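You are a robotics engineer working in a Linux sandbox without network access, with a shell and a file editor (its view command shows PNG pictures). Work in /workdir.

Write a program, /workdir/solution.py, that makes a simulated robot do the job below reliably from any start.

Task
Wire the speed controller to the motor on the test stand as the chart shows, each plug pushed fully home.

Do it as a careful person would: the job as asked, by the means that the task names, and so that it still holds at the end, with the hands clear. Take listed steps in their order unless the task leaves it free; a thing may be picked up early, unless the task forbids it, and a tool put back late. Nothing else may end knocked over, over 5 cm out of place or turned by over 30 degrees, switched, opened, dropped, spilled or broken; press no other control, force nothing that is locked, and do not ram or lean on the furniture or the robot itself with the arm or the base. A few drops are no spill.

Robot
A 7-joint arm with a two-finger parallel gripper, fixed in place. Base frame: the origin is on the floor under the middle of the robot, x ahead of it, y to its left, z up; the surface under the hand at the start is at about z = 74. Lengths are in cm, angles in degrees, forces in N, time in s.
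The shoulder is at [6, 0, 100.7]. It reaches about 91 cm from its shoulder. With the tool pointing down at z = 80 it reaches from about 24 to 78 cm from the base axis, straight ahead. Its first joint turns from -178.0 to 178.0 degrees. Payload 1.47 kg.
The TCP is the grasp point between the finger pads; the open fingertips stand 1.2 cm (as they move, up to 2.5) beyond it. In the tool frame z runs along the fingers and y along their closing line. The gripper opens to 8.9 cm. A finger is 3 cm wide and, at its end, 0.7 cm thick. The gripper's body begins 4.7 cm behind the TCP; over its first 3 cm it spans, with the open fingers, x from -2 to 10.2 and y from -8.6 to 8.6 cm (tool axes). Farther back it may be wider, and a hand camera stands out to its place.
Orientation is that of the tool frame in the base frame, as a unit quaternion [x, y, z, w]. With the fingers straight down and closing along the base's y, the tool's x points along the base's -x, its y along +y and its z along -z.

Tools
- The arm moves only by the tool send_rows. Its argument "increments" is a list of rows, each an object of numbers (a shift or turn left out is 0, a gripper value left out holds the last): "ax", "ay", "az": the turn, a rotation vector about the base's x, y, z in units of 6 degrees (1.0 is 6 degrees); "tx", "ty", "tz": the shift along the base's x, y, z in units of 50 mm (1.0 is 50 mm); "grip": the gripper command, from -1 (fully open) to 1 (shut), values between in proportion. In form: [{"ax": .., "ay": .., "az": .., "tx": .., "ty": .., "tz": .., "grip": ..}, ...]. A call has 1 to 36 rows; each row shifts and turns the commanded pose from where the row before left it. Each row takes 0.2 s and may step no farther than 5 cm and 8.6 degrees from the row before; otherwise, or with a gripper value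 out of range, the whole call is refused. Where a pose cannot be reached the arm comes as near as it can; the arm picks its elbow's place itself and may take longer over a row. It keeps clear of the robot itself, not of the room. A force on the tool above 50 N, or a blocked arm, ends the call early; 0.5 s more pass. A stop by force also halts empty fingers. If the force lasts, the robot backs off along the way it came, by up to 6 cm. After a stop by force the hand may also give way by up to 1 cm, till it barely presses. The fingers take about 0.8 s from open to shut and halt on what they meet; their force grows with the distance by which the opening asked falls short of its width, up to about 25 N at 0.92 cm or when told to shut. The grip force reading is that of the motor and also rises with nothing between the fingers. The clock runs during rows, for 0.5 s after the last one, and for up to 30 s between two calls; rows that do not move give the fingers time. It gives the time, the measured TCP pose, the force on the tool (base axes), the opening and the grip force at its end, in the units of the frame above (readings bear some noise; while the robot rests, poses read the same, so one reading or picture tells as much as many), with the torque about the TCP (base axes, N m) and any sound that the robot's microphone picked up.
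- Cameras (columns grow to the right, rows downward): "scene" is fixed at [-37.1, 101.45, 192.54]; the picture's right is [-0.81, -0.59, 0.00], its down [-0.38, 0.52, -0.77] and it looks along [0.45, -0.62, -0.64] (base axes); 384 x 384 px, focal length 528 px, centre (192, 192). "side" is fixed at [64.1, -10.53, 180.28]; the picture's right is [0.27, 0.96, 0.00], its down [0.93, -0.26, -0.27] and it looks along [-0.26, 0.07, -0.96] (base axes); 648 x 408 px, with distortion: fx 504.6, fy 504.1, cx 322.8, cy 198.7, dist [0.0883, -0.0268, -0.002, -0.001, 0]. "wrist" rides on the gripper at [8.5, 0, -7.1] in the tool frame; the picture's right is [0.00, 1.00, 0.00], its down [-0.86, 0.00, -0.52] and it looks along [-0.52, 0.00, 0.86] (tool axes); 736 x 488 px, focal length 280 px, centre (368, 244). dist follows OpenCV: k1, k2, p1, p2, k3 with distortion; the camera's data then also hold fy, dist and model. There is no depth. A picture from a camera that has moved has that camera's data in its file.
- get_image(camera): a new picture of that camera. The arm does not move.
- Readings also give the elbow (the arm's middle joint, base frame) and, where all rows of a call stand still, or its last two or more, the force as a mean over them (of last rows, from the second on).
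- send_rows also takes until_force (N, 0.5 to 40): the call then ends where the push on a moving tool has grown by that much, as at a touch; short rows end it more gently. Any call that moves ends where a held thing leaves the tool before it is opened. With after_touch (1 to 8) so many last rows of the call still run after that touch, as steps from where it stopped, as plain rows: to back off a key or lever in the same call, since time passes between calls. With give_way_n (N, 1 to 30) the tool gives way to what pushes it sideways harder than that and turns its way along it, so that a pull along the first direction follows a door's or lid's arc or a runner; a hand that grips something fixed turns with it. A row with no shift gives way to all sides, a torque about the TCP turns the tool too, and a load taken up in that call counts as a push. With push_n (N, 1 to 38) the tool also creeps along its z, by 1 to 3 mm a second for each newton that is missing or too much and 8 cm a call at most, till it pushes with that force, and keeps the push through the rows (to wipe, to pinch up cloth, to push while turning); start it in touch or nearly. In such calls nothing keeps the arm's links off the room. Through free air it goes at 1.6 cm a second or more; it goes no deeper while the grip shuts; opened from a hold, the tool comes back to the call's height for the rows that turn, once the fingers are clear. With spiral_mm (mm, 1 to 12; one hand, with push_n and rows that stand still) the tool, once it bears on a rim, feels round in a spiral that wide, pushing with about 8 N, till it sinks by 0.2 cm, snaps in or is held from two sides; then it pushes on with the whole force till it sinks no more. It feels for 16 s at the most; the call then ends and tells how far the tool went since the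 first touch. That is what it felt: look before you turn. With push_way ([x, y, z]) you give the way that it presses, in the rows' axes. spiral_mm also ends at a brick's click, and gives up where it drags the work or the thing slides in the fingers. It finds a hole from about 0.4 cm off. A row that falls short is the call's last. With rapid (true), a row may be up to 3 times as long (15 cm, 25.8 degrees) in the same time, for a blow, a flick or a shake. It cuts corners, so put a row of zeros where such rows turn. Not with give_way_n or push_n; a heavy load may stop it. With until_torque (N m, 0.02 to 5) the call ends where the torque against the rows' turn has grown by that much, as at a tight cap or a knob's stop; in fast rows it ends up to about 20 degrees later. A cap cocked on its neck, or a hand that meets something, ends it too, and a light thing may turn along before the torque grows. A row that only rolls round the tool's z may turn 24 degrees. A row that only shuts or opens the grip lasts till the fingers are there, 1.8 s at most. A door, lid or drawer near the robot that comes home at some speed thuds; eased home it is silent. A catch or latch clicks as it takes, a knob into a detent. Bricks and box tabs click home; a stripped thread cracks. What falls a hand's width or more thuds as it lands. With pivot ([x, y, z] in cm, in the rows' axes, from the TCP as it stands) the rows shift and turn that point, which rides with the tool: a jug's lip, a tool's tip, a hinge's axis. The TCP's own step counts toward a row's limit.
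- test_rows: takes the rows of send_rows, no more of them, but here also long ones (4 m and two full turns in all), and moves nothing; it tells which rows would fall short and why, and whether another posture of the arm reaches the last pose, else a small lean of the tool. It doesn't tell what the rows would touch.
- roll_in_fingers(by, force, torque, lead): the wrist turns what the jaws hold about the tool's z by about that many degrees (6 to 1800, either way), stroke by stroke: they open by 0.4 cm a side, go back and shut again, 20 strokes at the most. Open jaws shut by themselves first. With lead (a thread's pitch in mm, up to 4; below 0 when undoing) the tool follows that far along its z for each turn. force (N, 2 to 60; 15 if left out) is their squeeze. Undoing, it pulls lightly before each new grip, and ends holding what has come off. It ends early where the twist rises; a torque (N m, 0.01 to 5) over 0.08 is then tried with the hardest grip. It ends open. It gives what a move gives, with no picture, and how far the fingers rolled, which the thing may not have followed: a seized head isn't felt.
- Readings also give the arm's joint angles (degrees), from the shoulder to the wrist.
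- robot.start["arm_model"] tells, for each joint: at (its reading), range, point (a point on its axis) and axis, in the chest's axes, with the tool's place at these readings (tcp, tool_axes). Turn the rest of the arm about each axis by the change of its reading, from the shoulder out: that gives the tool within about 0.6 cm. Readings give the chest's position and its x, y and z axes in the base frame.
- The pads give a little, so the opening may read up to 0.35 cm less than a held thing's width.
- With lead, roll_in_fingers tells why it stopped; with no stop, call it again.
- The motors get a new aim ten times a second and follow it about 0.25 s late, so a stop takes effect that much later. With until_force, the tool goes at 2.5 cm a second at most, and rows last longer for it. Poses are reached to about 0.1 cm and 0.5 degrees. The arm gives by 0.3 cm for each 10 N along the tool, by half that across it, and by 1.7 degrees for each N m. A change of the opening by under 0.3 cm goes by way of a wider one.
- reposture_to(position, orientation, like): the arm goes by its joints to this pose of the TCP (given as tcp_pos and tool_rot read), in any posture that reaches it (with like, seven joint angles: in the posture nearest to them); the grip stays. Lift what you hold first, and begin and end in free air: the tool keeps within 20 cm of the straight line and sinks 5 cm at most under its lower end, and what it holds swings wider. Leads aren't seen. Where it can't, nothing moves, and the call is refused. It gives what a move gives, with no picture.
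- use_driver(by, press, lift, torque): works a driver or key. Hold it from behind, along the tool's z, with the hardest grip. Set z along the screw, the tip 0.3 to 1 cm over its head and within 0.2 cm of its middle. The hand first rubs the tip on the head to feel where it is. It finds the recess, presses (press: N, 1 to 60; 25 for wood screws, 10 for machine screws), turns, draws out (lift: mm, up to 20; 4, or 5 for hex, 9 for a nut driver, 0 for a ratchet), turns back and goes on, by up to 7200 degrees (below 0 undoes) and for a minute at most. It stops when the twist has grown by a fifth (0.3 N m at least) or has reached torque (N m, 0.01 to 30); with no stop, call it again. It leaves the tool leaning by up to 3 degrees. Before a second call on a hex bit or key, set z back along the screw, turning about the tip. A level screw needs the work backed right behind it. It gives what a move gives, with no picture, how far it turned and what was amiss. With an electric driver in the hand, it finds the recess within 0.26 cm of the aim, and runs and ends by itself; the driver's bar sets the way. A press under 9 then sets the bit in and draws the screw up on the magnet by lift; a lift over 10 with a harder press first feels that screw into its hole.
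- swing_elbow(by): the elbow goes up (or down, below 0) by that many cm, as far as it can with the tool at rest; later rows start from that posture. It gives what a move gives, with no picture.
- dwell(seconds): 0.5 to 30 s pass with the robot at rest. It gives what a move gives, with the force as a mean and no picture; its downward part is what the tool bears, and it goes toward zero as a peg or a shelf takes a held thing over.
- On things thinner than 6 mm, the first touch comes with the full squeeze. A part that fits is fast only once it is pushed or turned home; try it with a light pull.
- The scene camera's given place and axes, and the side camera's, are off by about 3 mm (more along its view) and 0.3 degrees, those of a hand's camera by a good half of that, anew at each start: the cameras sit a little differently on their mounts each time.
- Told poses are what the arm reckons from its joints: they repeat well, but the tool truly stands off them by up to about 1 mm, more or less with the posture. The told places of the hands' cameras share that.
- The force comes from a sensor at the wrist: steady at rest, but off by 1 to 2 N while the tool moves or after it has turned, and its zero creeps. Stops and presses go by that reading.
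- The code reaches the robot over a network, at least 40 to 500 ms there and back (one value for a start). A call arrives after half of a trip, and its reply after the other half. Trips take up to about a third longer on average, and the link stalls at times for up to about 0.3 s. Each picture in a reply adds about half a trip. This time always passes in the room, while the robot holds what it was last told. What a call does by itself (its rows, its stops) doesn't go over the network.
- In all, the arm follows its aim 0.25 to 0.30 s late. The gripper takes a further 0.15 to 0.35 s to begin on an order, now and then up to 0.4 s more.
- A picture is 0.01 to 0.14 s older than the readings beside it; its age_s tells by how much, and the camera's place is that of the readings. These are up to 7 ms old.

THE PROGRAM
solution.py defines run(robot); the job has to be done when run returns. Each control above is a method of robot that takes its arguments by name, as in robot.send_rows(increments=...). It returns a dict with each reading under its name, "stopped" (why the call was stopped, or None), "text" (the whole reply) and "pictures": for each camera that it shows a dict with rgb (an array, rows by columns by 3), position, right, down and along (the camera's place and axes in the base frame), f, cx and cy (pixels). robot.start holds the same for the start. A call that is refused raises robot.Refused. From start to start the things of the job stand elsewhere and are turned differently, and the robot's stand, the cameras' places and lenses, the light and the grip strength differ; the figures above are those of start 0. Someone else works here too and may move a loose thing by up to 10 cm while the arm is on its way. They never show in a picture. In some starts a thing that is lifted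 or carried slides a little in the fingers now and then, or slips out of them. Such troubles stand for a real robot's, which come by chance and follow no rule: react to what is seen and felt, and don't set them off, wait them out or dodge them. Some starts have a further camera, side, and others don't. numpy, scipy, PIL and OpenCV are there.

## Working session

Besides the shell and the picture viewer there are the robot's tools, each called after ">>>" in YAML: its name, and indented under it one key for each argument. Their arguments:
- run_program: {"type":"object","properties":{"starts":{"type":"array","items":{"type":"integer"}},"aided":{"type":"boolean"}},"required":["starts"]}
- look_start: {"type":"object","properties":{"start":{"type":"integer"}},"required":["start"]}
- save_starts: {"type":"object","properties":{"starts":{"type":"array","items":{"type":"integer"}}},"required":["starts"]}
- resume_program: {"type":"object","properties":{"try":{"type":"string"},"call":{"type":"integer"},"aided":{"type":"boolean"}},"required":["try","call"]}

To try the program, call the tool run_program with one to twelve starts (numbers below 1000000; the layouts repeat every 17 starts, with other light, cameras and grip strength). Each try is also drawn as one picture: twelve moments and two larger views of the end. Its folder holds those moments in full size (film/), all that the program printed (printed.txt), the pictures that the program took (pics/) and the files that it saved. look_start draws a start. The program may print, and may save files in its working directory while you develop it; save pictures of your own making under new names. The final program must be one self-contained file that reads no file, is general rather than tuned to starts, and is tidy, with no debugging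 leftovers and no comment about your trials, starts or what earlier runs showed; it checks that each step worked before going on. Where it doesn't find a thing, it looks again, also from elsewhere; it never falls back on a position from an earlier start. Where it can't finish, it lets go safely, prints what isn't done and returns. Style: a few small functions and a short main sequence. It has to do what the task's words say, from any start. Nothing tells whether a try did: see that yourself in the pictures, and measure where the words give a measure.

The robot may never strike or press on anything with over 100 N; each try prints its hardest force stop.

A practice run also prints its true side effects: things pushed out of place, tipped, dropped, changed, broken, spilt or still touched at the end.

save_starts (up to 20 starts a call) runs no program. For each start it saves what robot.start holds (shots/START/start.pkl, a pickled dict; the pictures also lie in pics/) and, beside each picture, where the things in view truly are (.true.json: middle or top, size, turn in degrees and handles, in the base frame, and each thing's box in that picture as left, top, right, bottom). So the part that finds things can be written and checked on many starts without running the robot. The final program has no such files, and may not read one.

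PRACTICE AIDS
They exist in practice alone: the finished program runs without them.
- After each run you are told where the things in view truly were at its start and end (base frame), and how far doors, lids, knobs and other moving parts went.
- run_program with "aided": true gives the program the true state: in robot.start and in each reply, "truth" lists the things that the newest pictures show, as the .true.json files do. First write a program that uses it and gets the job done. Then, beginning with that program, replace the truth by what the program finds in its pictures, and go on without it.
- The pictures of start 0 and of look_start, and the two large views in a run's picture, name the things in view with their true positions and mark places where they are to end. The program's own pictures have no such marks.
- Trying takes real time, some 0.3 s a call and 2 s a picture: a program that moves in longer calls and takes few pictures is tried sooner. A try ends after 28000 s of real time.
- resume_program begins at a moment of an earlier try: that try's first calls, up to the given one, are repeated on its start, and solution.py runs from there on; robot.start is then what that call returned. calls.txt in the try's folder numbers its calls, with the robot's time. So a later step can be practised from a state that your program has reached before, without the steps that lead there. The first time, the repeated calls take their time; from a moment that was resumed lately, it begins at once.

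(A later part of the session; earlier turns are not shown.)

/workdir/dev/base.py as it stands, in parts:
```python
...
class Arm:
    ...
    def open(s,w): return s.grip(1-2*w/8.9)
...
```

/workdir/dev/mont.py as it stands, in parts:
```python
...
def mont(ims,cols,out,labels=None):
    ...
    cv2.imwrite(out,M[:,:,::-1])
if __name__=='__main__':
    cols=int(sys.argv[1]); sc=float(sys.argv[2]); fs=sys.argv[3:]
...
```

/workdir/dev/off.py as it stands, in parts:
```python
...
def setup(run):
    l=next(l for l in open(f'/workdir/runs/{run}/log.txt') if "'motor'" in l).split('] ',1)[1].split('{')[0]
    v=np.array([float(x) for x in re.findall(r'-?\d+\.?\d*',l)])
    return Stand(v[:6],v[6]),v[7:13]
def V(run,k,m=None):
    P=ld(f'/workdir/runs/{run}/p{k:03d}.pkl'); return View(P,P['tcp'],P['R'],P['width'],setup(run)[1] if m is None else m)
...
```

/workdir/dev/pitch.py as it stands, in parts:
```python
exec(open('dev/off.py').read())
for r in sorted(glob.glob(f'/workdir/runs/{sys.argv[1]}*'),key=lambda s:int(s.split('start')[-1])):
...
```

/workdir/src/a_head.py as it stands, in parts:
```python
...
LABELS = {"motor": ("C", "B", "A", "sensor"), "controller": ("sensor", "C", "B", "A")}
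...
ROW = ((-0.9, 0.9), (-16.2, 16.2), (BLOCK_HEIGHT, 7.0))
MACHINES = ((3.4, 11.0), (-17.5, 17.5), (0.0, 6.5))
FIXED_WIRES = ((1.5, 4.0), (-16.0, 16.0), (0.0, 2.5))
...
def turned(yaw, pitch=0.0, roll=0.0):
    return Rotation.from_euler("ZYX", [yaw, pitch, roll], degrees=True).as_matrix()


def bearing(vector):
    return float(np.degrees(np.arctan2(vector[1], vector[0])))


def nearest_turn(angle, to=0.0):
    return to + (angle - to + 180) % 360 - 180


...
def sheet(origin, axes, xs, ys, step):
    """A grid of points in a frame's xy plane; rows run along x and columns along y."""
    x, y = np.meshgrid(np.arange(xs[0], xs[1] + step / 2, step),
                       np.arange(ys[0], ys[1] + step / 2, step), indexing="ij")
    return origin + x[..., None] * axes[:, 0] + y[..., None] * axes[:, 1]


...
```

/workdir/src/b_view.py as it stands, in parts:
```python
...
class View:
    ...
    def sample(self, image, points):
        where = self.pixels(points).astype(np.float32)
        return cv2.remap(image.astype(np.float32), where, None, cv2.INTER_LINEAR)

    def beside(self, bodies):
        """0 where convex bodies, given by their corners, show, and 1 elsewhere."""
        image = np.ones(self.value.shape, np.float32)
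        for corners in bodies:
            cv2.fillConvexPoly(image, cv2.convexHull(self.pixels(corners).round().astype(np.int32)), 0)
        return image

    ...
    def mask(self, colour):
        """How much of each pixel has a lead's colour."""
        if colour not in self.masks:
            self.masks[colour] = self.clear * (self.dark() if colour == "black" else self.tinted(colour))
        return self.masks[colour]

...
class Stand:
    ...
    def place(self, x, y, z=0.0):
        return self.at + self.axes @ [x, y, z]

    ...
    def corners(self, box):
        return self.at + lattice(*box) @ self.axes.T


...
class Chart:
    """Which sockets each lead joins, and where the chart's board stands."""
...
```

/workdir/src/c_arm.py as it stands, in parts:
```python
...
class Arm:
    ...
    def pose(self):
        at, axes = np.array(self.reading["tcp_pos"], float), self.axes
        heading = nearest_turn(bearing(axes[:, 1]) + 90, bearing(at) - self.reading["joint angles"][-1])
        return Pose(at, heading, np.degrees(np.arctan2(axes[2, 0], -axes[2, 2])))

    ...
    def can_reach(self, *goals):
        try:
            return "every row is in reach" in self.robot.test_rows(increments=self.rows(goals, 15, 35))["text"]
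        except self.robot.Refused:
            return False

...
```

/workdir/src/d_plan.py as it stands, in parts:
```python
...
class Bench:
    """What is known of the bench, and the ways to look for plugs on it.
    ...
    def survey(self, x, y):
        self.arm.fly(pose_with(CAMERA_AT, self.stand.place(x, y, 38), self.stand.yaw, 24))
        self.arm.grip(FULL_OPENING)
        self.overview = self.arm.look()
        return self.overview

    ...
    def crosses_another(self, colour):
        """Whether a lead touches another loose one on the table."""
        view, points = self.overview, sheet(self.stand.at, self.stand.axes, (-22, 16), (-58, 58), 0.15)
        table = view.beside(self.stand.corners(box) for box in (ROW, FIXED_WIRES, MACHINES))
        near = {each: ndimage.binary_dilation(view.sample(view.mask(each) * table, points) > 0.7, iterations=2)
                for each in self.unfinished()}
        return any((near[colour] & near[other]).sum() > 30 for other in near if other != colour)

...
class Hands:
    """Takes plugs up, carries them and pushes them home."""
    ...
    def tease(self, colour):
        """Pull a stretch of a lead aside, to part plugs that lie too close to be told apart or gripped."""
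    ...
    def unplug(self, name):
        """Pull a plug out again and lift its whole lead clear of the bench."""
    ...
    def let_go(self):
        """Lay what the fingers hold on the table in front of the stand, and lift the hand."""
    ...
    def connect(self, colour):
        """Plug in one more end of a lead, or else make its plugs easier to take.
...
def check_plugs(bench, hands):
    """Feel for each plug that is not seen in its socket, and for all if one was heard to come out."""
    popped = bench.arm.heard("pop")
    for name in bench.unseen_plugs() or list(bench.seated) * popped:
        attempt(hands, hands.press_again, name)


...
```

View /workdir/v/m.png

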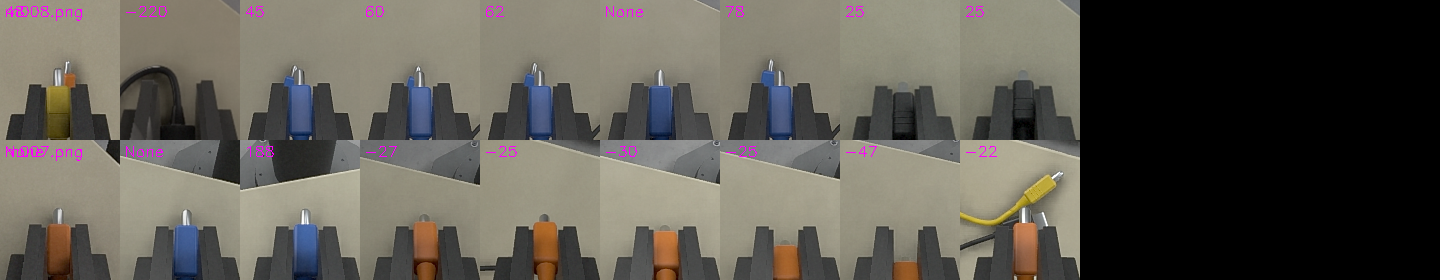

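```bash
cd /workdir && cat > dev/fake.py <<'E'
exec(open('dev/off.py').read())
import collections
LOG=[]
def note(*a): LOG.append(' '.join(str(x) for x in a)[:70])
class Fake:
    class Refused(Exception): pass
    def __init__(s,P): s.p=np.array([38.,9,110]); s.R=turned(0,0,180); s.w=8.88; s.P=P; s.h=0.; s.start=s.rd()
    def rd(s,stopped=None,text=''):
        s.h=nearest_turn(bearing(s.R[:,1])+90,s.h)
        return dict(tcp_pos=s.p.tolist(),tool_rot=Rotation.from_matrix(s.R).as_quat(),width=s.w,stopped=stopped,text=text,gripper_force=20*(s.w==1.1),ft_force=[0,0,0],**{'joint angles':[0]*6+[bearing(s.p)-s.h]})
    def send_rows(s,increments,until_force=None,**k):
        assert 1<=len(increments)<=36
        for r in increments:
            t=5*np.array([r.get(a,0) for a in('tx','ty','tz')]); w=6*np.array([r.get(a,0) for a in('ax','ay','az')]); assert np.linalg.norm(t)<=5 and np.linalg.norm(w)<=8.6
            if until_force in(3,10) and s.p[2]+t[2]-1.5*abs(s.R[2,0])+2.5*s.R[2,2]<74: return s.rd('force')
            if until_force and until_force>18: return s.rd('force','heard: snap')
            s.p=s.p+t; s.R=Rotation.from_rotvec(w,degrees=True).as_matrix()@s.R; s.rd()
            if 'grip' in r: assert -1<=r['grip']<=1; s.w=max(1.1,(1-r['grip'])/2*8.9)
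        return s.rd()
    def dwell(s,seconds): return s.rd()
    def test_rows(s,increments): assert len(increments)<=36; return dict(text='every row is in reach')
    def reposture_to(s,position,orientation,like): s.p=np.array(position); s.R=Rotation.from_quat(orientation).as_matrix(); s.h=bearing(s.p)-like[-1]; return s.rd()
    def get_image(s,camera): return dict(text='',pictures={camera:s.P})
def make(run,k):
    arm=Arm(Fake(V(run,k).picture)); b=Bench.__new__(Bench); b.arm=arm; b.stand,arm.mount=setup(run)
    b.chart=Chart.__new__(Chart); b.chart.at=b.stand.place(28,0,10); b.chart.axes=np.eye(3)
    b.chart.wiring={c:{u:l for u in LABELS} for c,l in zip(('black','blue','yellow','orange'),('sensor','A','B','C'))}
    b.seated,b.tried,b.partner_side={},[],None; b.last_seen=dict(black=20,blue=-20,yellow=30,orange=-30); b.survey(-9,0)
    return b,Hands(b)
if __name__=='__main__':
    slide_of=lambda p,v:0.21
    for run,k,c in (('008_start3',20,'blue'),('008_start5',7,'blue'),('008_start11',7,'blue'),('008_start12',7,'blue'),('008_start13',8,'black'),('008_start9',8,'black'),('008_start5',8,'black')):
        print(run,c,make(run,k)[0].crosses_another(c),end='; ')
    for run,k,c in (('008_start5',12,'black'),('008_start4',48,'blue')):
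        b,h=make(run,k); t=time.time(); h.tease(c); print(LOG[-3:],time.time()-t)
    b,h=make('008_start4',30); LOG.clear(); h.connect('blue'); h.connect('blue'); print(b.seated.keys())
    check_plugs(b,h); h.unplug(('motor','A')); h.let_go(); print([l.split()[0] for l in LOG])
E
python3 dev/fake.py
```

```text
008_start3 blue True; 008_start5 blue False; 008_start11 blue False; 008_start12 blue True; 008_start13 black False; 008_start9 black False; 008_start5 black False; ['guesses [(array([-13.71,  25.23]), 114, 0.5576421615057693)]', 'tease [-2.81 24.73  0.5 ] 0', 'reach 0.0 0'] 2.147359609603882
['guesses [(array([-14.25,  -9.53]), 197, 0.6333064089666506), (array([-', 'tease [ -8.93 -14.22   0.55] 135', 'reach -44.999999999999986 0'] 1.579305648803711
dict_keys([])Traceback (most recent call last):
  File "/workdir/dev/fake.py", line 37, in <module>
    check_plugs(b,h); h.unplug(('motor','A')); h.let_go(); print([l.split()[0] for l in LOG])
                      ~~~~~~~~^^^^^^^^^^^^^^^
  File "<string>", line 1178, in unplug
  File "<string>", line 1158, in grip_seated
KeyError: ('motor', 'A')
```

```bash
cd /workdir && cat > /tmp/t.py <<'E'
__name__='x'
exec(open('dev/fake.py').read())
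slide_of=lambda p,v:0.21
b,h=make('008_start4',30); LOG.clear(); h.connect('blue'); print(LOG)
ims=[]
for run,k in (('008_start5',7),('008_start11',7),('008_start12',7),('008_start13',8)):
    b,_=make(run,k); view=b.overview; points=sheet(b.stand.at,b.stand.axes,(-22,16),(-58,58),.15)
    table=view.beside(b.stand.corners(box) for box in (ROW,FIXED_WIRES,MACHINES))
    m={c:view.sample(view.mask(c)*table,points) for c in b.chart.wiring}
    ims.append((255*np.dstack([np.maximum(m['orange'],m['yellow']),np.maximum(m['black'],m['yellow']),m['blue']])).astype('u1')[::-1,::-1])
mont(ims,2,'v/m.png')
E
python3 /tmp/t.py
```

```text
['===== blue 2', 'guesses [(array([ -7.74, -18.18]), 173, 0.8533126953925386), (array([ ', "examined Plug(colour='blue', at=array([ 38.86, -32.46,  74.57]), yaw=1", "examined Plug(colour='blue', at=array([ 38.32, -36.68,  74.54]), yaw=1", 'guesses [(array([ -7.74, -18.18]), 173, 0.8533126953925386), (array([ ', "examined Plug(colour='blue', at=array([ 38.86, -32.46,  74.57]), yaw=1", "examined Plug(colour='blue', at=array([ 38.32, -36.68,  74.54]), yaw=1", "examined Plug(colour='blue', at=array([ 39.24, -36.79,  74.54]), yaw=1", 'guesses [(array([ -7.74, -18.18]), 173, 0.8533126953925386), (array([ ', "examined Plug(colour='blue', at=array([ 38.86, -32.46,  74.57]), yaw=1", "examined Plug(colour='blue', at=array([ 38.32, -36.68,  74.54]), yaw=1", 'guesses [(array([ -7.74, -18.18]), 173, 0.8533126953925386), (array([ ', "examined Plug(colour='blue', at=array([ 38.86, -32.46,  74.57]), yaw=1", "examined Plug(colour='blue', at=array([ 38.32, -36.68,  74.54]), yaw=1", 'guesses [(array([ -7.74, -18.18]), 173, 0.8533126953925386), (array([ ', 'tease [ -6.95 -18.26   0.55] 180', 'reach 1.4210854715202004e-14 0']
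```

View /workdir/v/m.png

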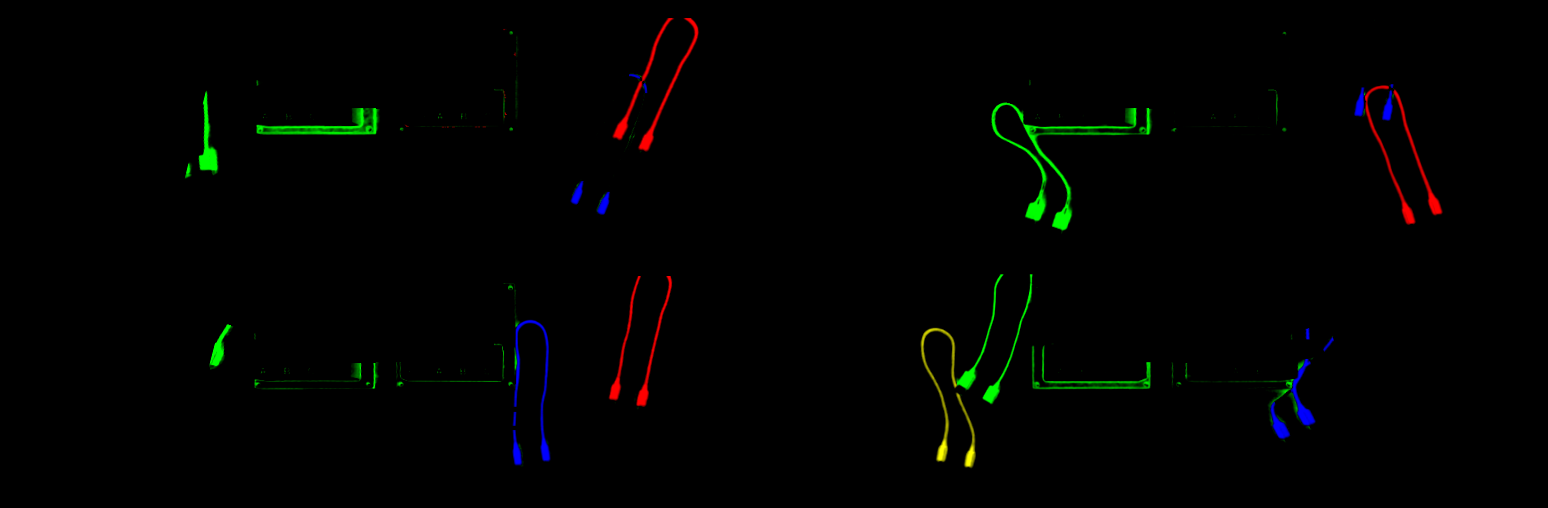

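```bash
cd /workdir && ls && ls dev src && wc -l src/*.py && cat src/a_head.py
```

```text
dev
pics
runs
shots
solution.py
src
start0
v
dev:
base.py
blk.py
build.sh
e1.py
e2.py
e3.py
ed.py
fake.py
geo.py
inhand.py
kin.py
land.py
lg.sh
mont.py
mv.sh
off.py
pitch.py
push.py
pv.sh
rg.py
sb.sh
src_v1
src_v2
wrap.py
x.sh
zs.py

src:
a_head.py
b_view.py
c_arm.py
d_plan.py
  167 src/a_head.py
  335 src/b_view.py
  155 src/c_arm.py
  606 src/d_plan.py
 1263 total
"""Wire the speed controller to the motor as the chart shows.

The plugs lie flat and the sockets face up, so each plug is gripped with the hand leaning
along it, tipped upright and pushed home. A plug that cannot be gripped that way where it
lies is taken to a free spot and gripped anew there. Lengths are in cm, angles in degrees, forces in N.
"""
from contextlib import suppress
from dataclasses import dataclass, replace
from itertools import product

import cv2
import numpy as np
from scipy import ndimage
from scipy.optimize import least_squares
from scipy.spatial.transform import Rotation

UP = np.array([0.0, 0.0, 1.0])
TABLE = 74.0

# Leads
HUES = {"blue": (220, 18), "yellow": (48, 12), "orange": (22, 10)}
BODY, PIN = 2.4, 1.0
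BULLET_SECTION, SENSOR_SECTION = (1.1, 1.1), (1.7, 1.0)
SLACK_SPAN = (15.0, 19.5)
SEATING_FORCE = 21

# Test stand; the sockets are listed from the motor's end to the controller's
LABELS = {"motor": ("C", "B", "A", "sensor"), "controller": ("sensor", "C", "B", "A")}
SOCKET_PITCH, BLOCK_HEIGHT = 3.3, 3.0
BLOCKS = ((-3.1, 1.5), (-17.5, 17.5), (0.0, BLOCK_HEIGHT))
ROW = ((-0.9, 0.9), (-16.2, 16.2), (BLOCK_HEIGHT, 7.0))
MACHINES = ((3.4, 11.0), (-17.5, 17.5), (0.0, 6.5))
FIXED_WIRES = ((1.5, 4.0), (-16.0, 16.0), (0.0, 2.5))
SEATED_PLUG = ((-0.75, 0.75), (-0.9, 0.9), (0.0, 3.5))
CHART_BOARD = ((0.0, 20.0), (-21.0, 21.0), (-20.0, 20.0))

# The free strip of table before the stand; heights at which the hand clears all leads and a lead hangs free
LANE, CRUISE, HOIST = -14.0, 28.0, 33.0

# Hand, in tool axes
FINGER_END, FINGER_HALF, FULL_OPENING = 2.5, 1.5, 8.9
CAMERA_AT, CAMERA_ALONG = np.array([8.5, 0.0, -7.0]), np.array([-0.52, 0.0, 0.855])
SHOULDER, WRIST_BEHIND, WRIST_OFFSET = np.array([6.0, 0.0, 100.7]), 24.7, 7.6

# Grips: leans with which a plug can be stood upright, and leans that only serve to move it
PLUGGING_LEANS, MOVING_LEANS = (55, 48), (0, 20, -20, 40, -40)
HOVER, SKIM = 0.45, 0.15


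class Setback(Exception):
    """A step did not work out and may be tried afresh."""


# ---------------------------------------------------------------- geometry

def turned(yaw, pitch=0.0, roll=0.0):
    return Rotation.from_euler("ZYX", [yaw, pitch, roll], degrees=True).as_matrix()


def bearing(vector):
    return float(np.degrees(np.arctan2(vector[1], vector[0])))


def nearest_turn(angle, to=0.0):
    return to + (angle - to + 180) % 360 - 180


def apart(a, b):
    return float(np.linalg.norm(np.subtract(a, b)))


def lattice(xs, ys, zs):
    return np.array(list(product(xs, ys, zs)), float)


def sheet(origin, axes, xs, ys, step):
    """A grid of points in a frame's xy plane; rows run along x and columns along y."""
    x, y = np.meshgrid(np.arange(xs[0], xs[1] + step / 2, step),
                       np.arange(ys[0], ys[1] + step / 2, step), indexing="ij")
    return origin + x[..., None] * axes[:, 0] + y[..., None] * axes[:, 1]


def ramp(value, low, high):
    return np.clip((value - low) / (high - low), 0, 1)


def largest_patch(mask):
    labels, count = ndimage.label(mask)
    return labels == 1 + np.bincount(labels.ravel())[1:].argmax() if count else mask


@dataclass
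class Pose:
    """A tool pose with a level closing line.

    heading points to the camera's side and counts on past 180 as the wrist winds up;
    tilt leans the fingers from straight down toward that side.
    """
    at: np.ndarray
    heading: float
    tilt: float

    @property
    def axes(self):
        return turned(self.heading, -self.tilt, 180)

    @property
    def stretch(self):
        """How far the wrist joint is from the shoulder; the arm spans 14 to 65."""
        *across, along = (SHOULDER - self.at) @ self.axes
        return np.hypot(np.hypot(*across) - WRIST_OFFSET, along + WRIST_BEHIND)

    def shifted(self, by):
        return replace(self, at=self.at + by)


def pose_with(tool_point, place, heading, tilt):
    """The pose that brings a point riding with the tool to a place."""
    pose = Pose(place, heading, tilt)
    return pose.shifted(-pose.axes @ tool_point)


def viewpoint(target, distance, heading, tilt):
    return pose_with(CAMERA_AT + distance * CAMERA_ALONG, target, heading, tilt)


@dataclass
class Plug:
    """A plug's body: x runs toward the pin and y across its width."""
    colour: str
    at: np.ndarray
    yaw: float
    pitch: float = 0.0
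    roll: float = 0.0
    match: float = 0.0

    @property
    def axes(self):
        return turned(self.yaw, self.pitch, self.roll)

    @property
    def section(self):
        return SENSOR_SECTION if self.colour == "black" else BULLET_SECTION

    @property
    def on_edge(self):
        return abs(np.sin(np.radians(self.roll))) > 0.7

    @property
    def width(self):
        return self.section[int(self.on_edge)]

    @property
    def height(self):
        return self.section[1 - self.on_edge]

    @property
    def tip(self):
        return self.ahead(BODY / 2 + PIN)

    def ahead(self, by):
        return self.at + by * self.axes[:, 0]

    def flat_on(self, z):
        return replace(self, at=np.r_[self.at[:2], z + self.height / 2], pitch=0.0)
```

```bash
cd /workdir && cat src/b_view.py
```

```text
# ---------------------------------------------------------------- pictures

class View:
    """A picture of the hand camera; mount corrects the camera's told place and axes."""

    def __init__(self, picture, tcp, tool_axes, opening, mount):
        self.picture = picture
        self.rgb = cv2.GaussianBlur(picture["rgb"].astype(np.float32), (0, 0), 0.6)
        self.hue, self.saturation, self.value = cv2.split(cv2.cvtColor(self.rgb, cv2.COLOR_RGB2HSV))
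        self.centre = np.array([picture["cx"], picture["cy"]]) - 0.5
        self.remount(mount)
        self.clear = self.past_hand(tcp, tool_axes, opening / 2)
        self.masks = {}

    def remount(self, mount):
        told = np.column_stack([self.picture[name] for name in ("right", "down", "along")])
        self.at = self.picture["position"] + told @ mount[:3]
        self.axes = told @ turned(*mount[3:6])

    def pixels(self, points):
        local = (points - self.at) @ self.axes
        return self.centre + self.picture["f"] * local[..., :2] / np.maximum(local[..., 2:], 0.1)

    def on_level(self, pixels, z):
        slopes = (pixels - self.centre) / self.picture["f"]
        rays = slopes @ self.axes[:, :2].T + self.axes[:, 2]
        return self.at + rays * ((z - self.at[2]) / np.minimum(rays[..., 2], -1e-3))[..., None]

    def sample(self, image, points):
        where = self.pixels(points).astype(np.float32)
        return cv2.remap(image.astype(np.float32), where, None, cv2.INTER_LINEAR)

    def beside(self, bodies):
        """0 where convex bodies, given by their corners, show, and 1 elsewhere."""
        image = np.ones(self.value.shape, np.float32)
        for corners in bodies:
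            cv2.fillConvexPoly(image, cv2.convexHull(self.pixels(corners).round().astype(np.int32)), 0)
        return image

    def past_hand(self, tcp, tool_axes, gap):
        """1 where the room shows, 0 where the hand hides it."""
        end = FINGER_END - (2 * gap / FULL_OPENING) ** 2
        pad = lattice((-1.6, 1.65), (gap - 0.08, gap + 0.8), (-1.5, end + 0.1))
        rib = lattice((-1.0, 1.0), (gap, gap + 1.45), (-1.5, end - 0.4))
        link = np.r_[lattice((-1.5, 1.7), (gap, gap + 2.0), (-1.2, -4.5)),
                     lattice((-1.5, 1.2), (gap + 6.0,), (-3.0, -4.5))]
        clear = self.beside(tcp + (part * [1, side, 1]) @ tool_axes.T
                            for part in (pad, rib, link) for side in (-1, 1))
        clear[int(0.88 * len(clear)):] = 0
        return clear

    def mask(self, colour):
        """How much of each pixel has a lead's colour."""
        if colour not in self.masks:
            self.masks[colour] = self.clear * (self.dark() if colour == "black" else self.tinted(colour))
        return self.masks[colour]

    def dark(self):
        around = ndimage.grey_closing(cv2.blur(self.value, (5, 5)), size=71)
        grey = ramp(self.saturation * self.value / (around + 1), 0.2, 0.13)
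        plates = ramp(cv2.blur(self.saturation * (abs(self.hue - 70) > 50), (3, 3)), 0.24, 0.36)
        return ramp(self.value / (around + 1), 0.62, 0.32) * grey * (1 - plates)

    def tinted(self, colour):
        hue, spread = HUES[colour]
        strength = self.saturation * (abs(self.hue - hue) < spread) * (self.value > 25)
        near_core = cv2.dilate((strength > 0.6).astype(np.uint8), np.ones((5, 5)))
        return near_core * (ramp(strength, 0.15, 0.68) if colour == "blue" else ramp(strength, 0.4, 0.78))

    def bare(self, stand):
        """True where a pixel looks like most of the table in front of the stand."""
        table_points = sheet(stand.at, stand.axes, (-20, -5), (-45, 45), 0.5)
        smooth = np.log(cv2.blur(self.rgb, (3, 3)) + 2)
        tint = smooth - smooth.mean(axis=2, keepdims=True)
        shown = self.sample(self.clear, table_points) > 0.9
        usual = np.median(self.sample(tint, table_points)[shown], axis=0)
        return (np.linalg.norm(tint - usual, axis=2) < 0.11) & (self.mask("black") < 0.4) & (self.clear > 0)


# ---------------------------------------------------------------- the stand and the chart

class Stand:
    """The two socket blocks. The frame sits on the table midway along the row of sockets,
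    with x toward the motor and the controller behind them and y toward the controller."""

    def __init__(self, blocks, top):
        self.blocks, self.top = np.reshape(blocks, (2, 3)), top
        self.table = top - BLOCK_HEIGHT
        self.yaw = bearing(self.blocks[1] - self.blocks[0]) - 90
        self.at, self.axes = np.r_[self.blocks[:, :2].mean(axis=0), self.table], turned(self.yaw)
        self.sockets = {(unit, label): np.array([x, y, top]) + (k - 1.5) * SOCKET_PITCH * turned(yaw)[:, 1]
                        for unit, (x, y, yaw) in zip(LABELS, self.blocks)
                        for k, label in enumerate(LABELS[unit])}

    def place(self, x, y, z=0.0):
        return self.at + self.axes @ [x, y, z]

    def local(self, points):
        return (points - self.at) @ self.axes

    def corners(self, box):
        return self.at + lattice(*box) @ self.axes.T


def spot_stand(view, table):
    """The stand's rough place, from its red and blue plates and the blocks on them."""
    points = sheet(table * UP, np.eye(3), (20, 85), (-65, 65), 0.2)
    hue, saturation, _ = cv2.split(cv2.cvtColor(view.sample(view.rgb * view.clear[..., None], points),
                                                cv2.COLOR_RGB2HSV))
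    plates = []
    for plate_hue in (2, 210):
        mask = (abs(nearest_turn(hue - plate_hue)) < 13) & (saturation > 0.28) & (saturation < 0.68)
        mask = ndimage.binary_opening(mask, np.ones((4, 4)))
        mask &= largest_patch(ndimage.binary_dilation(mask, iterations=12))
        if mask.sum() < 800:
            return None
        plates.append(np.array(cv2.minAreaRect(points[mask][:, :2].astype(np.float32))[0]))
    yaw = bearing(plates[1] - plates[0]) - 90
    blocks = [spot_block(view, np.r_[plate, table + BLOCK_HEIGHT], yaw) for plate in plates]
    if min(score for score, _ in blocks) < 0.5:
        return None
    motor, controller = (middle for _, middle in blocks)
    yaw = bearing(controller - motor) - 90
    return Stand([[*motor[:2], yaw], [*controller[:2], yaw]], table + BLOCK_HEIGHT)


def spot_block(view, near, yaw):
    """Match a block's light top with its four dark sockets; gives the score and the row's middle."""
    x, y, _ = sheet(0, np.eye(3), (-1.4, 2.4), (-7.6, 7.6), 0.1).transpose(2, 0, 1)
    holes = np.hypot(x, y % SOCKET_PITCH - SOCKET_PITCH / 2) < 0.35
    pattern = ((x < 1.55) & (abs(y) < 6.95) & ~holes).astype(np.float32)
    found = []
    for angle in yaw + np.arange(-12, 13, 1.5):
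        points = sheet(near, turned(angle), (-12, 6), (-13, 13), 0.1)
        edges = [cv2.GaussianBlur(image, (0, 0), 1.5) - cv2.GaussianBlur(image, (0, 0), 6)
                 for image in (view.sample(view.rgb.min(axis=2), points), pattern)]
        _, score, _, (column, row) = cv2.minMaxLoc(cv2.matchTemplate(*edges, cv2.TM_CCOEFF_NORMED))
        found.append((score, points[row + 14, column + 76]))
    return max(found, key=lambda entry: entry[0])


def hole_middle(view, near, axes):
    """The middle of the empty socket close to a place, or None if it is not in plain view."""
    for _ in range(3):
        points = sheet(near, axes, (-1.1, 1.1), (-0.8, 0.8), 0.025)
        light = view.sample(view.rgb.min(axis=2), points)
        high, low = np.percentile(light, [60, 1])
        if view.sample(view.clear, points).min() < 1 or low > 0.75 * high - 1:
            return None
        weight = ramp((high - light) / (high - low), 0.3, 0.7)
        near = np.tensordot(weight, points, 2) / weight.sum()
    return near if weight.sum() - weight[2:-2, 2:-2].sum() < 0.5 else None


def calibrate(views, stand):
    """Fit the blocks and the camera's mount together to the sockets seen from several sides."""
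    sightings = []
    for view, (name, place) in product(views, stand.sockets.items()):
        middle = hole_middle(view, place, stand.axes)
        if middle is not None:
            sightings.append((view, name, view.pixels(middle)))
    if any(sum(name[0] == unit for _, name, _ in sightings) < 6 for unit in LABELS):
        raise Setback("too few sockets are in view")

    def misfit(values):
        sockets = Stand(values[6:12], values[12]).sockets
        for view, arm_error in zip(views, values[13:].reshape(-1, 3)):
            view.remount(values)
            view.at += arm_error
        errors = [view.pixels(sockets[name]) - pixel for view, name, pixel in sightings]
        return np.r_[np.ravel(errors), 3 * values[:6], 8 * values[13:]]

    start = np.r_[np.zeros(6), stand.blocks.ravel(), stand.top, np.zeros(3 * len(views))]
    fit = least_squares(misfit, start, loss="soft_l1", f_scale=0.5)
    if np.median(abs(fit.fun)) > 0.6:
        raise Setback("the sockets do not fit the stand")
    return Stand(fit.x[6:12], fit.x[12]), fit.x[:6]


def chart_line(view, colour, stand):
    """The picture points where a coloured line of the chart ends, the motor's end first."""
    mask = view.mask(colour) > 0.4
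    labels, count = ndimage.label(ndimage.binary_dilation(mask, iterations=5))
    lines = []
    for label in range(1, count + 1):
        pixels = np.argwhere(mask & (labels == label))[:, ::-1]
        x, y, _ = stand.local(view.on_level(pixels, stand.table)).T
        if len(pixels) > 100 and x.min() > 13:
            thickness, length = np.sqrt(np.linalg.eigvalsh(np.cov(pixels.T)))
            if length > 8 * thickness:
                lines.append(pixels[np.argsort(y)])
    if not lines:
        raise Setback(f"the chart's {colour} line is not in view")
    tenths = np.array_split(max(lines, key=len), 10)
    return np.array([tenths[0].mean(axis=0), tenths[-1].mean(axis=0)])


def triangulate(views, pixels, near):
    fit = least_squares(lambda point: np.ravel([view.pixels(point) for view in views]) - np.ravel(pixels), near)
    if abs(fit.fun).max() > 4:
        raise Setback("the pictures of the chart disagree")
    return fit.x


class Chart:
    """Which sockets each lead joins, and where the chart's board stands."""

    def __init__(self, views, stand):
        lines = np.array([[chart_line(view, colour, stand) for view in views] for colour in HUES])
        ends = np.array([[triangulate(views, line[:, end], stand.place(25, 0, 10)) for end in (0, 1)]
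                         for line in lines])
        downward = np.argsort(-ends[..., 2], axis=0)
        steps = np.diff(np.take_along_axis(ends, downward[..., None], axis=0), axis=0).reshape(-1, 3)
        if np.ptp(steps, axis=0).max() > 1.5 or steps[:, 2].max() > -1.5:
            raise Setback("the chart's lines do not end in even rows")
        self.wiring = {"black": {unit: "sensor" for unit in LABELS}}
        for colour, row in zip(HUES, np.argsort(downward, axis=0)):
            self.wiring[colour] = {unit: "ABC"[k] for unit, k in zip(LABELS, row)}
        self.at = ends.mean(axis=(0, 1))
        yaw = bearing((ends[:, 1] - ends[:, 0]).sum(axis=0)) - 90
        back, _, up = ((ends.reshape(-1, 3) - self.at) @ turned(yaw)).T
        self.axes = turned(yaw, np.degrees(np.arctan(back @ up / (up @ up))))


# ---------------------------------------------------------------- plugs

def plug_pattern(section, yaw, step):
    """Weights that sum to 1 over a plug's body and lead when nothing lies round them."""
    x, y, _ = sheet(0, turned(-yaw), (-3, 3), (-3, 3), step).transpose(2, 0, 1)
    half = section[0] / 2
    body = (abs(x) < BODY / 2) & (abs(y) < half)
    lead = (x < -BODY / 2 - 0.3) & (x > -BODY / 2 - 1.5) & (abs(y) < 0.2)
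    flanks = (abs(x) < BODY / 2) & (abs(abs(y) - half - 0.7) < 0.2)
    ends = (abs(abs(x) - BODY / 2 - 0.8) < 0.3) & (abs(abs(y) - half) < 0.15)
    parts = ((1.1, body & (abs(y) > 0.25)), (-0.4, body), (0.3, lead), (-0.5, lead[::-1, ::-1]),
             (-0.6, flanks), (-0.6, ends))
    return sum(weight * part / part.sum() for weight, part in parts).astype(np.float32)


def spot_plugs(view, colour, stand):
    """Likely loose plugs of a colour; match is high for a clear one amid bare table."""
    step, yaws = 0.125, np.arange(0, 360, 15)
    points = sheet(stand.place(0, 0, 0.55), stand.axes, (-21.5, 16), (-58, 58), step)
    off_stand = view.beside(stand.corners(box) for box in (ROW, FIXED_WIRES, MACHINES))
    mask = view.sample(view.mask(colour) * off_stand, points)
    section = Plug(colour, stand.at, 0).section
    scores = np.array([cv2.filter2D(mask, -1, plug_pattern(section, yaw, step)) for yaw in yaws])
    best = scores.max(axis=0)
    amid_table = ramp(cv2.blur(view.sample(view.bare(stand), points), (49, 49)), -0.5, 0.5)
    peaks = np.argwhere((best > 0.3) & (best == ndimage.maximum_filter(best, 15)))
    plugs = []
    for i, j in sorted(map(tuple, peaks), key=lambda peak: -best[peak] * amid_table[peak])[:5]:
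        guess = Plug(colour, points[i, j], stand.yaw + yaws[scores[:, i, j].argmax()])
        plug = fit_either_way([view], guess, (1, 1, 0, 20, 0, 0))
        if all(apart(plug.at, other.at) > 0.8 for other in plugs):
            plugs.append(replace(plug, match=plug.match * amid_table[i, j]))
    return sorted(plugs, key=lambda plug: -plug.match)


def cover(outline, pixels, blur=1.3):
    """How far each pixel lies within the convex hull of some picture points."""
    hull = outline[cv2.convexHull(outline.astype(np.float32), returnPoints=False)[:, 0]]
    normals = (np.roll(hull, -1, axis=0) - hull) @ [[0, -1], [1, 0]]
    normals /= np.linalg.norm(normals, axis=1, keepdims=True) + 1e-9
    outside = (normals @ pixels.T - (normals * hull).sum(axis=1, keepdims=True)).max(axis=0)
    return 0.5 - 0.5 * np.tanh(outside / blur)


def silhouette(plug, view, pixels, seen):
    """The plug as its colour's mask would show it; the metal pin may count in or not."""
    def ring(x, radius):
        return [[x, radius * np.cos(a), radius * np.sin(a)] for a in np.arange(8) * np.pi / 4]

    axes, (y, z) = plug.axes, np.array(plug.section) / 2
    body = np.r_[lattice((-BODY / 2, BODY / 2), (0.1 - y, y - 0.1), (-z, z)),
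                 lattice((-BODY / 2, BODY / 2), (-y, y), (0.1 - z, z - 0.1))]
    sleeve = np.array(ring(-BODY / 2 + 0.2, 0.42) + ring(-BODY / 2 - 1.5, 0.22))
    pin = lattice((BODY / 2, BODY / 2 + PIN), (0.3 - y, y - 0.3), (-0.23, 0.23))
    body, sleeve, pin = (cover(view.pixels(plug.at + part @ axes.T), pixels) for part in (body, sleeve, pin))
    pin_in_front = ramp((view.at - plug.ahead(BODY / 2)) @ axes[:, 0], -1, 1)
    plastic = np.maximum(body, sleeve) * (1 - pin * pin_in_front)
    metal = np.minimum(pin, 1 - plastic)
    return plastic + metal * np.clip(metal @ (seen - plastic) / (metal @ metal + 1), 0, plug.colour == "black")


def fit_plug(views, guess, slack):
    """Fit a plug's outline to pictures. slack gives the expected error of the guess along the
    plug, across it and off its top, and in yaw, pitch and roll; 0 keeps that part fixed."""
    slack, frame = np.array(slack, float), turned(guess.yaw, guess.pitch)
    windows = []
    for view in views:
        radius = 2.3 * view.picture["f"] / ((guess.at - view.at) @ view.axes[:, 2])
        offsets = lattice(*[np.linspace(-1, 1, 61)] * 2, [0])[:, :2]
        pixels = view.pixels(guess.at) + radius * offsets[np.hypot(*offsets.T) < 1]
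        seen, clear = (ndimage.map_coordinates(image, pixels.T[::-1], order=1)
                       for image in (view.mask(guess.colour), view.clear))
        windows.append((view, pixels[clear > 0.99], seen[clear > 0.99]))

    def varied(values):
        change = np.zeros(6)
        change[slack > 0] = values * slack[slack > 0]
        return Plug(guess.colour, guess.at + frame @ change[:3], *(change[3:] + (guess.yaw, guess.pitch, guess.roll)))

    def misfit(values):
        plug = varied(values)
        return np.concatenate([silhouette(plug, view, pixels, seen) - seen for view, pixels, seen in windows] + [values])

    plug = varied(least_squares(misfit, np.zeros(np.count_nonzero(slack)), ftol=1e-4, max_nfev=30).x)
    overlaps = []
    for view, pixels, seen in windows:
        drawn = silhouette(plug, view, pixels, seen)
        overlaps.append(np.minimum(drawn, seen).sum() / max(np.maximum(drawn, seen).sum(), 250))
    return replace(plug, match=min(overlaps))


def fit_either_way(views, guess, slack):
    rolls = (0, 90) if guess.colour == "black" else (0,)
    fits = [fit_plug(views, replace(guess, yaw=guess.yaw + turn, roll=roll), slack)
            for turn, roll in product((0, 180), rolls)]
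    return max(fits, key=lambda plug: plug.match)


def slide_of(plug, view):
    """How far a held plug's body reaches past where it is expected to end, or None if that is unclear."""
    step, half, axes = 0.025, 0.3 if plug.colour == "black" else 0.6, turned(plug.yaw, plug.pitch)
    points = sheet(plug.ahead(BODY / 2) + plug.height / 2 * axes[:, 2], axes, (-4.5, 3.0), (-half, half), step)
    red, green, blue = np.log(view.rgb + 8).transpose(2, 0, 1)
    image = {"black": -green, "blue": blue - red}.get(plug.colour, red - blue)
    profile = view.sample(image, points).max(axis=1)
    drops = np.correlate(profile, np.r_[np.full(40, 1 / 40), np.full(20, -1 / 20)])
    slides = np.arange(len(drops)) * step - 3.5
    best = np.argmax(drops * np.interp(slides, (-3.5, 0, 2.5), (0.5, 1, 0.2)))
    return slides[best] if drops[best] > 0.25 else None
```

```bash
cd /workdir && cat src/c_arm.py; cat dev/wrap.py; cat dev/build.sh; cat dev/ed.py
```

```text
# ---------------------------------------------------------------- the arm

def easy_pose(at, heading, tilt=0):
    """A pose near the given one that neither folds, stretches nor winds up the arm."""
    facing, radius = bearing(at), np.clip(np.hypot(*at[:2]), 31 - tilt / 4, 56 - tilt / 4)
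    return Pose(turned(facing) @ [radius, 0, at[2]], np.clip(heading, facing - 155, facing + 155), tilt)


def over(pose, z, tilt=0):
    return easy_pose(np.r_[pose.at[:2], z], pose.heading, tilt)


def steps(start, goals, shift, turn):
    """Poses on the way through the goals, each within a shift and a turn of the one before."""
    poses = []
    for goal in goals:
        way, swing, tip = goal.at - start.at, goal.heading - start.heading, goal.tilt - start.tilt
        count = int(max(np.linalg.norm(way) / shift, np.hypot(swing, tip) / turn)) + 1
        poses += [Pose(start.at + part * way, start.heading + part * swing, start.tilt + part * tip)
                  for part in np.arange(1, count + 1) / count]
        start = goal
    return poses


class Arm:
    def __init__(self, robot):
        self.robot, self.reading = robot, robot.start
        self.mount, self.sounds = np.zeros(6), set()

    @property
    def axes(self):
        return Rotation.from_quat(self.reading["tool_rot"]).as_matrix()

    @property
    def pose(self):
        at, axes = np.array(self.reading["tcp_pos"], float), self.axes
        heading = nearest_turn(bearing(axes[:, 1]) + 90, bearing(at) - self.reading["joint angles"][-1])
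        return Pose(at, heading, np.degrees(np.arctan2(axes[2, 0], -axes[2, 2])))

    @property
    def opening(self):
        return self.reading["width"]

    def place_of(self, tool_point):
        return self.pose.at + self.axes @ tool_point

    def call(self, control, **arguments):
        try:
            self.reading = getattr(self.robot, control)(**arguments)
        except self.robot.Refused as refusal:
            raise Setback(f"the robot refused a move ({refusal})") from refusal
        return self.listen(self.reading)

    def listen(self, reply):
        self.sounds |= {sound for sound in ("snap", "pop") if sound in reply["text"].partition("heard")[2]}
        return reply

    def heard(self, sound):
        """Whether a sound has come since this was last asked."""
        came = sound in self.sounds
        self.sounds.discard(sound)
        return came

    def rows(self, goals, shift, turn):
        rows, at, axes = [], self.pose.at, self.axes
        for pose in steps(self.pose, goals, shift, turn):
            step = np.r_[(pose.at - at) / 5, Rotation.from_matrix(pose.axes @ axes.T).as_rotvec(degrees=True) / 6]
            rows.append(dict(zip(("tx", "ty", "tz", "ax", "ay", "az"), step.tolist())))
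            at, axes = pose.at, pose.axes
        return rows

    def can_reach(self, *goals):
        try:
            return "every row is in reach" in self.robot.test_rows(increments=self.rows(goals, 15, 35))["text"]
        except self.robot.Refused:
            return False

    def first_way(self, ways):
        """The first of several ways that the arm can follow to its end."""
        for way in ways:
            if self.can_reach(*way):
                return way
        raise Setback("the arm has no way there")

    def is_at(self, goal):
        here = self.pose
        return apart(here.at, goal.at) < 1 and np.hypot(here.heading - goal.heading, here.tilt - goal.tilt) < 5

    def move(self, *goals, pace=3.5, **limits):
        poses = steps(self.pose, goals, pace, 7)
        for first in range(0, len(poses), 32):
            part = poses[first:first + 32]
            if self.call("send_rows", increments=self.rows(part, 4.9, 8.4), **limits)["stopped"]:
                raise Setback(self.reading["stopped"])
            if not self.is_at(part[-1]):
                raise Setback("the arm fell short")

    def settle(self, *goals, pace=3.5):
        """Move, then take out what the arm is left off the last goal."""
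        self.move(*goals, pace=pace)
        self.call("dwell", seconds=0.5)
        self.move(goals[-1])

    def edge(self, *goals):
        """Move in small steps close to the table."""
        self.move(*goals, pace=0.15, until_force=15)

    def feel(self, way, force, pace=0.12):
        """Shift the tool until it meets a force; True if it did."""
        count = min(int(np.linalg.norm(way) / pace) + 1, 36)
        row = dict(zip(("tx", "ty", "tz"), (way / count / 5).tolist()))
        return bool(self.call("send_rows", increments=[row] * count, until_force=force)["stopped"])

    def straighten(self, goal):
        """Go to a pose by the joints, with the elbow as nearly upright as it can be."""
        facing = bearing(goal.at)
        self.call("reposture_to", position=goal.at.tolist(),
                  orientation=Rotation.from_matrix(goal.axes).as_quat().tolist(),
                  like=[facing, -20, 0, 120, 0, 70, float(np.clip(facing - goal.heading, -160, 160))])

    def fly(self, goal):
        """Rise, and cross over to a pose high above the table."""
        here = self.pose
        if here.at[2] < goal.at[2] - 4:
            tops = over(here, goal.at[2]), here.shifted((goal.at - here.at) * UP), over(here, goal.at[2], -30)
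            with suppress(Setback):
                self.move(*self.first_way([here.shifted(4 * UP), top] for top in tops), pace=4.5)
        for _ in range(2):
            with suppress(Setback):
                self.move(goal, pace=4.5)
            if not self.is_at(goal) or abs(self.reading["joint angles"][2]) > 35:
                with suppress(Setback):
                    self.straighten(goal)
            if self.is_at(goal):
                return
            self.straighten(over(self.pose, goal.at[2]))
        raise Setback("the arm found no way across")

    def grip(self, opening):
        if opening < FULL_OPENING or self.opening < FULL_OPENING - 0.2:
            self.call("send_rows", increments=[{"grip": 1 - 2 * opening / FULL_OPENING}, {}])

    def look(self):
        self.call("dwell", seconds=0.5)
        picture = self.listen(self.robot.get_image(camera="wrist"))["pictures"]["wrist"]
        return View(picture, self.pose.at, self.axes, self.opening, self.mount)

    def look_from(self, poses):
        views = []
        for pose in poses:
            self.move(pose)
            views.append(self.look())
        return views




# ======== development wrapper
import pickle as _pk, traceback as _tb
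np.set_printoptions(precision=2, suppress=True, linewidth=250, legacy="1.25")
_S = dict(n=0, pic=0, t=0, last=None, sb=[])
import re as _re
def note(*a):
    s = " ".join(str(x) for x in a).replace("array", "").replace("\n", " ")
    s = _re.sub(r"(\d\.\d\d)\d+", r"\1", s)
    if s.startswith("SETBACK"): _S["sb"].append(f"c{_S['n']} " + s[8:70])
    with open("log.txt", "a") as f: f.write(f"[c{_S['n']} p{_S['pic']-1} t{_S['t']:.0f}] {s}\n")
_rng = np.random.default_rng()
def pick(options):
    o = options[_rng.integers(len(options))]; note("pick", o); return o
def peek(camera="scene"): _S["spy"].get_image(camera=camera); note("peek")
_init = Setback.__init__
def _noted(s, *a): Exception.__init__(s, *a); note("raised", str(a[0])[:110])
Setback.__init__ = _noted
class _Spy:
    def __init__(s, r): s._r = r; s.start = r.start; s.Refused = r.Refused; _S["last"] = r.start; _S["spy"] = s
    def __getattr__(s, name):
        def f(**k):
            try: out = getattr(s._r, name)(**k)
            except s._r.Refused as e:
                open("moves.txt", "a").write(f"c{_S['n']} {name} REFUSED {e}\n"); raise
            _S["n"] += 1
            if name == "get_image":
                P = dict(out["pictures"][k["camera"]]); l = _S["last"]
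                P.update(tcp=np.array(l["tcp_pos"]), R=Rotation.from_quat(l["tool_rot"]).as_matrix(), width=l["width"], truth=out.get("truth"), q=l["joint angles"], call=_S["n"])
                P["png"] = cv2.imencode(".png", P.pop("rgb"))[1]
                _pk.dump(P, open(f"p{_S['pic']:03d}.pkl", "wb")); _S["pic"] += 1
                near = [(t["centre"], t["yaw"], t["tilt"]) for t in out.get("truth") or [] if "plug" in t["name"] and apart(t["centre"][:2], l["tcp_pos"][:2]) < 7]
                open("moves.txt", "a").write(f"c{_S['n']} pic {_S['pic']-1} {near}\n")
            elif name == "test_rows":
                open("moves.txt", "a").write(f"c{_S['n']} test {out['text'][:200]!r}\n")
            else:
                _S["last"] = out; _S["t"] = out["time"]
                heard = _re.findall("heard.*", out["text"])
                kk = {a: b for a, b in k.items() if a not in ("increments", "position", "orientation", "like")}
                open("moves.txt", "a").write(f"c{_S['n']} {name} {len(k.get('increments', []))} {kk} t{out['time']} {out['tcp_pos']} F{out['ft_force']} w{out['width']} q{[round(x) for x in out['joint angles']]} {heard or ''} {out['stopped'] or ''}\n")
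                if heard and "snap" not in heard[0]: note("HEARD", heard)
            return out
        return f
_run = run
def run(robot):
    try: _run(_Spy(robot))
    except Exception: note(_tb.format_exc()); print(_tb.format_exc()[-600:])
    print("pics", _S["pic"], "setbacks", len(_S["sb"]))
#!/bin/bash
cd /workdir; cat src/*.py > solution.py; [ "$1" = final ] || cat dev/wrap.py >> solution.py; python3 -c "import solution" && wc -l solution.py
def sub(f,a,b):
    s=open(f).read(); assert s.count(a)==1,(f,a,s.count(a)); open(f,'w').write(s.replace(a,b))
A,B,C,D,W='src/a_head.py','src/b_view.py','src/c_arm.py','src/d_plan.py','dev/wrap.py'
```

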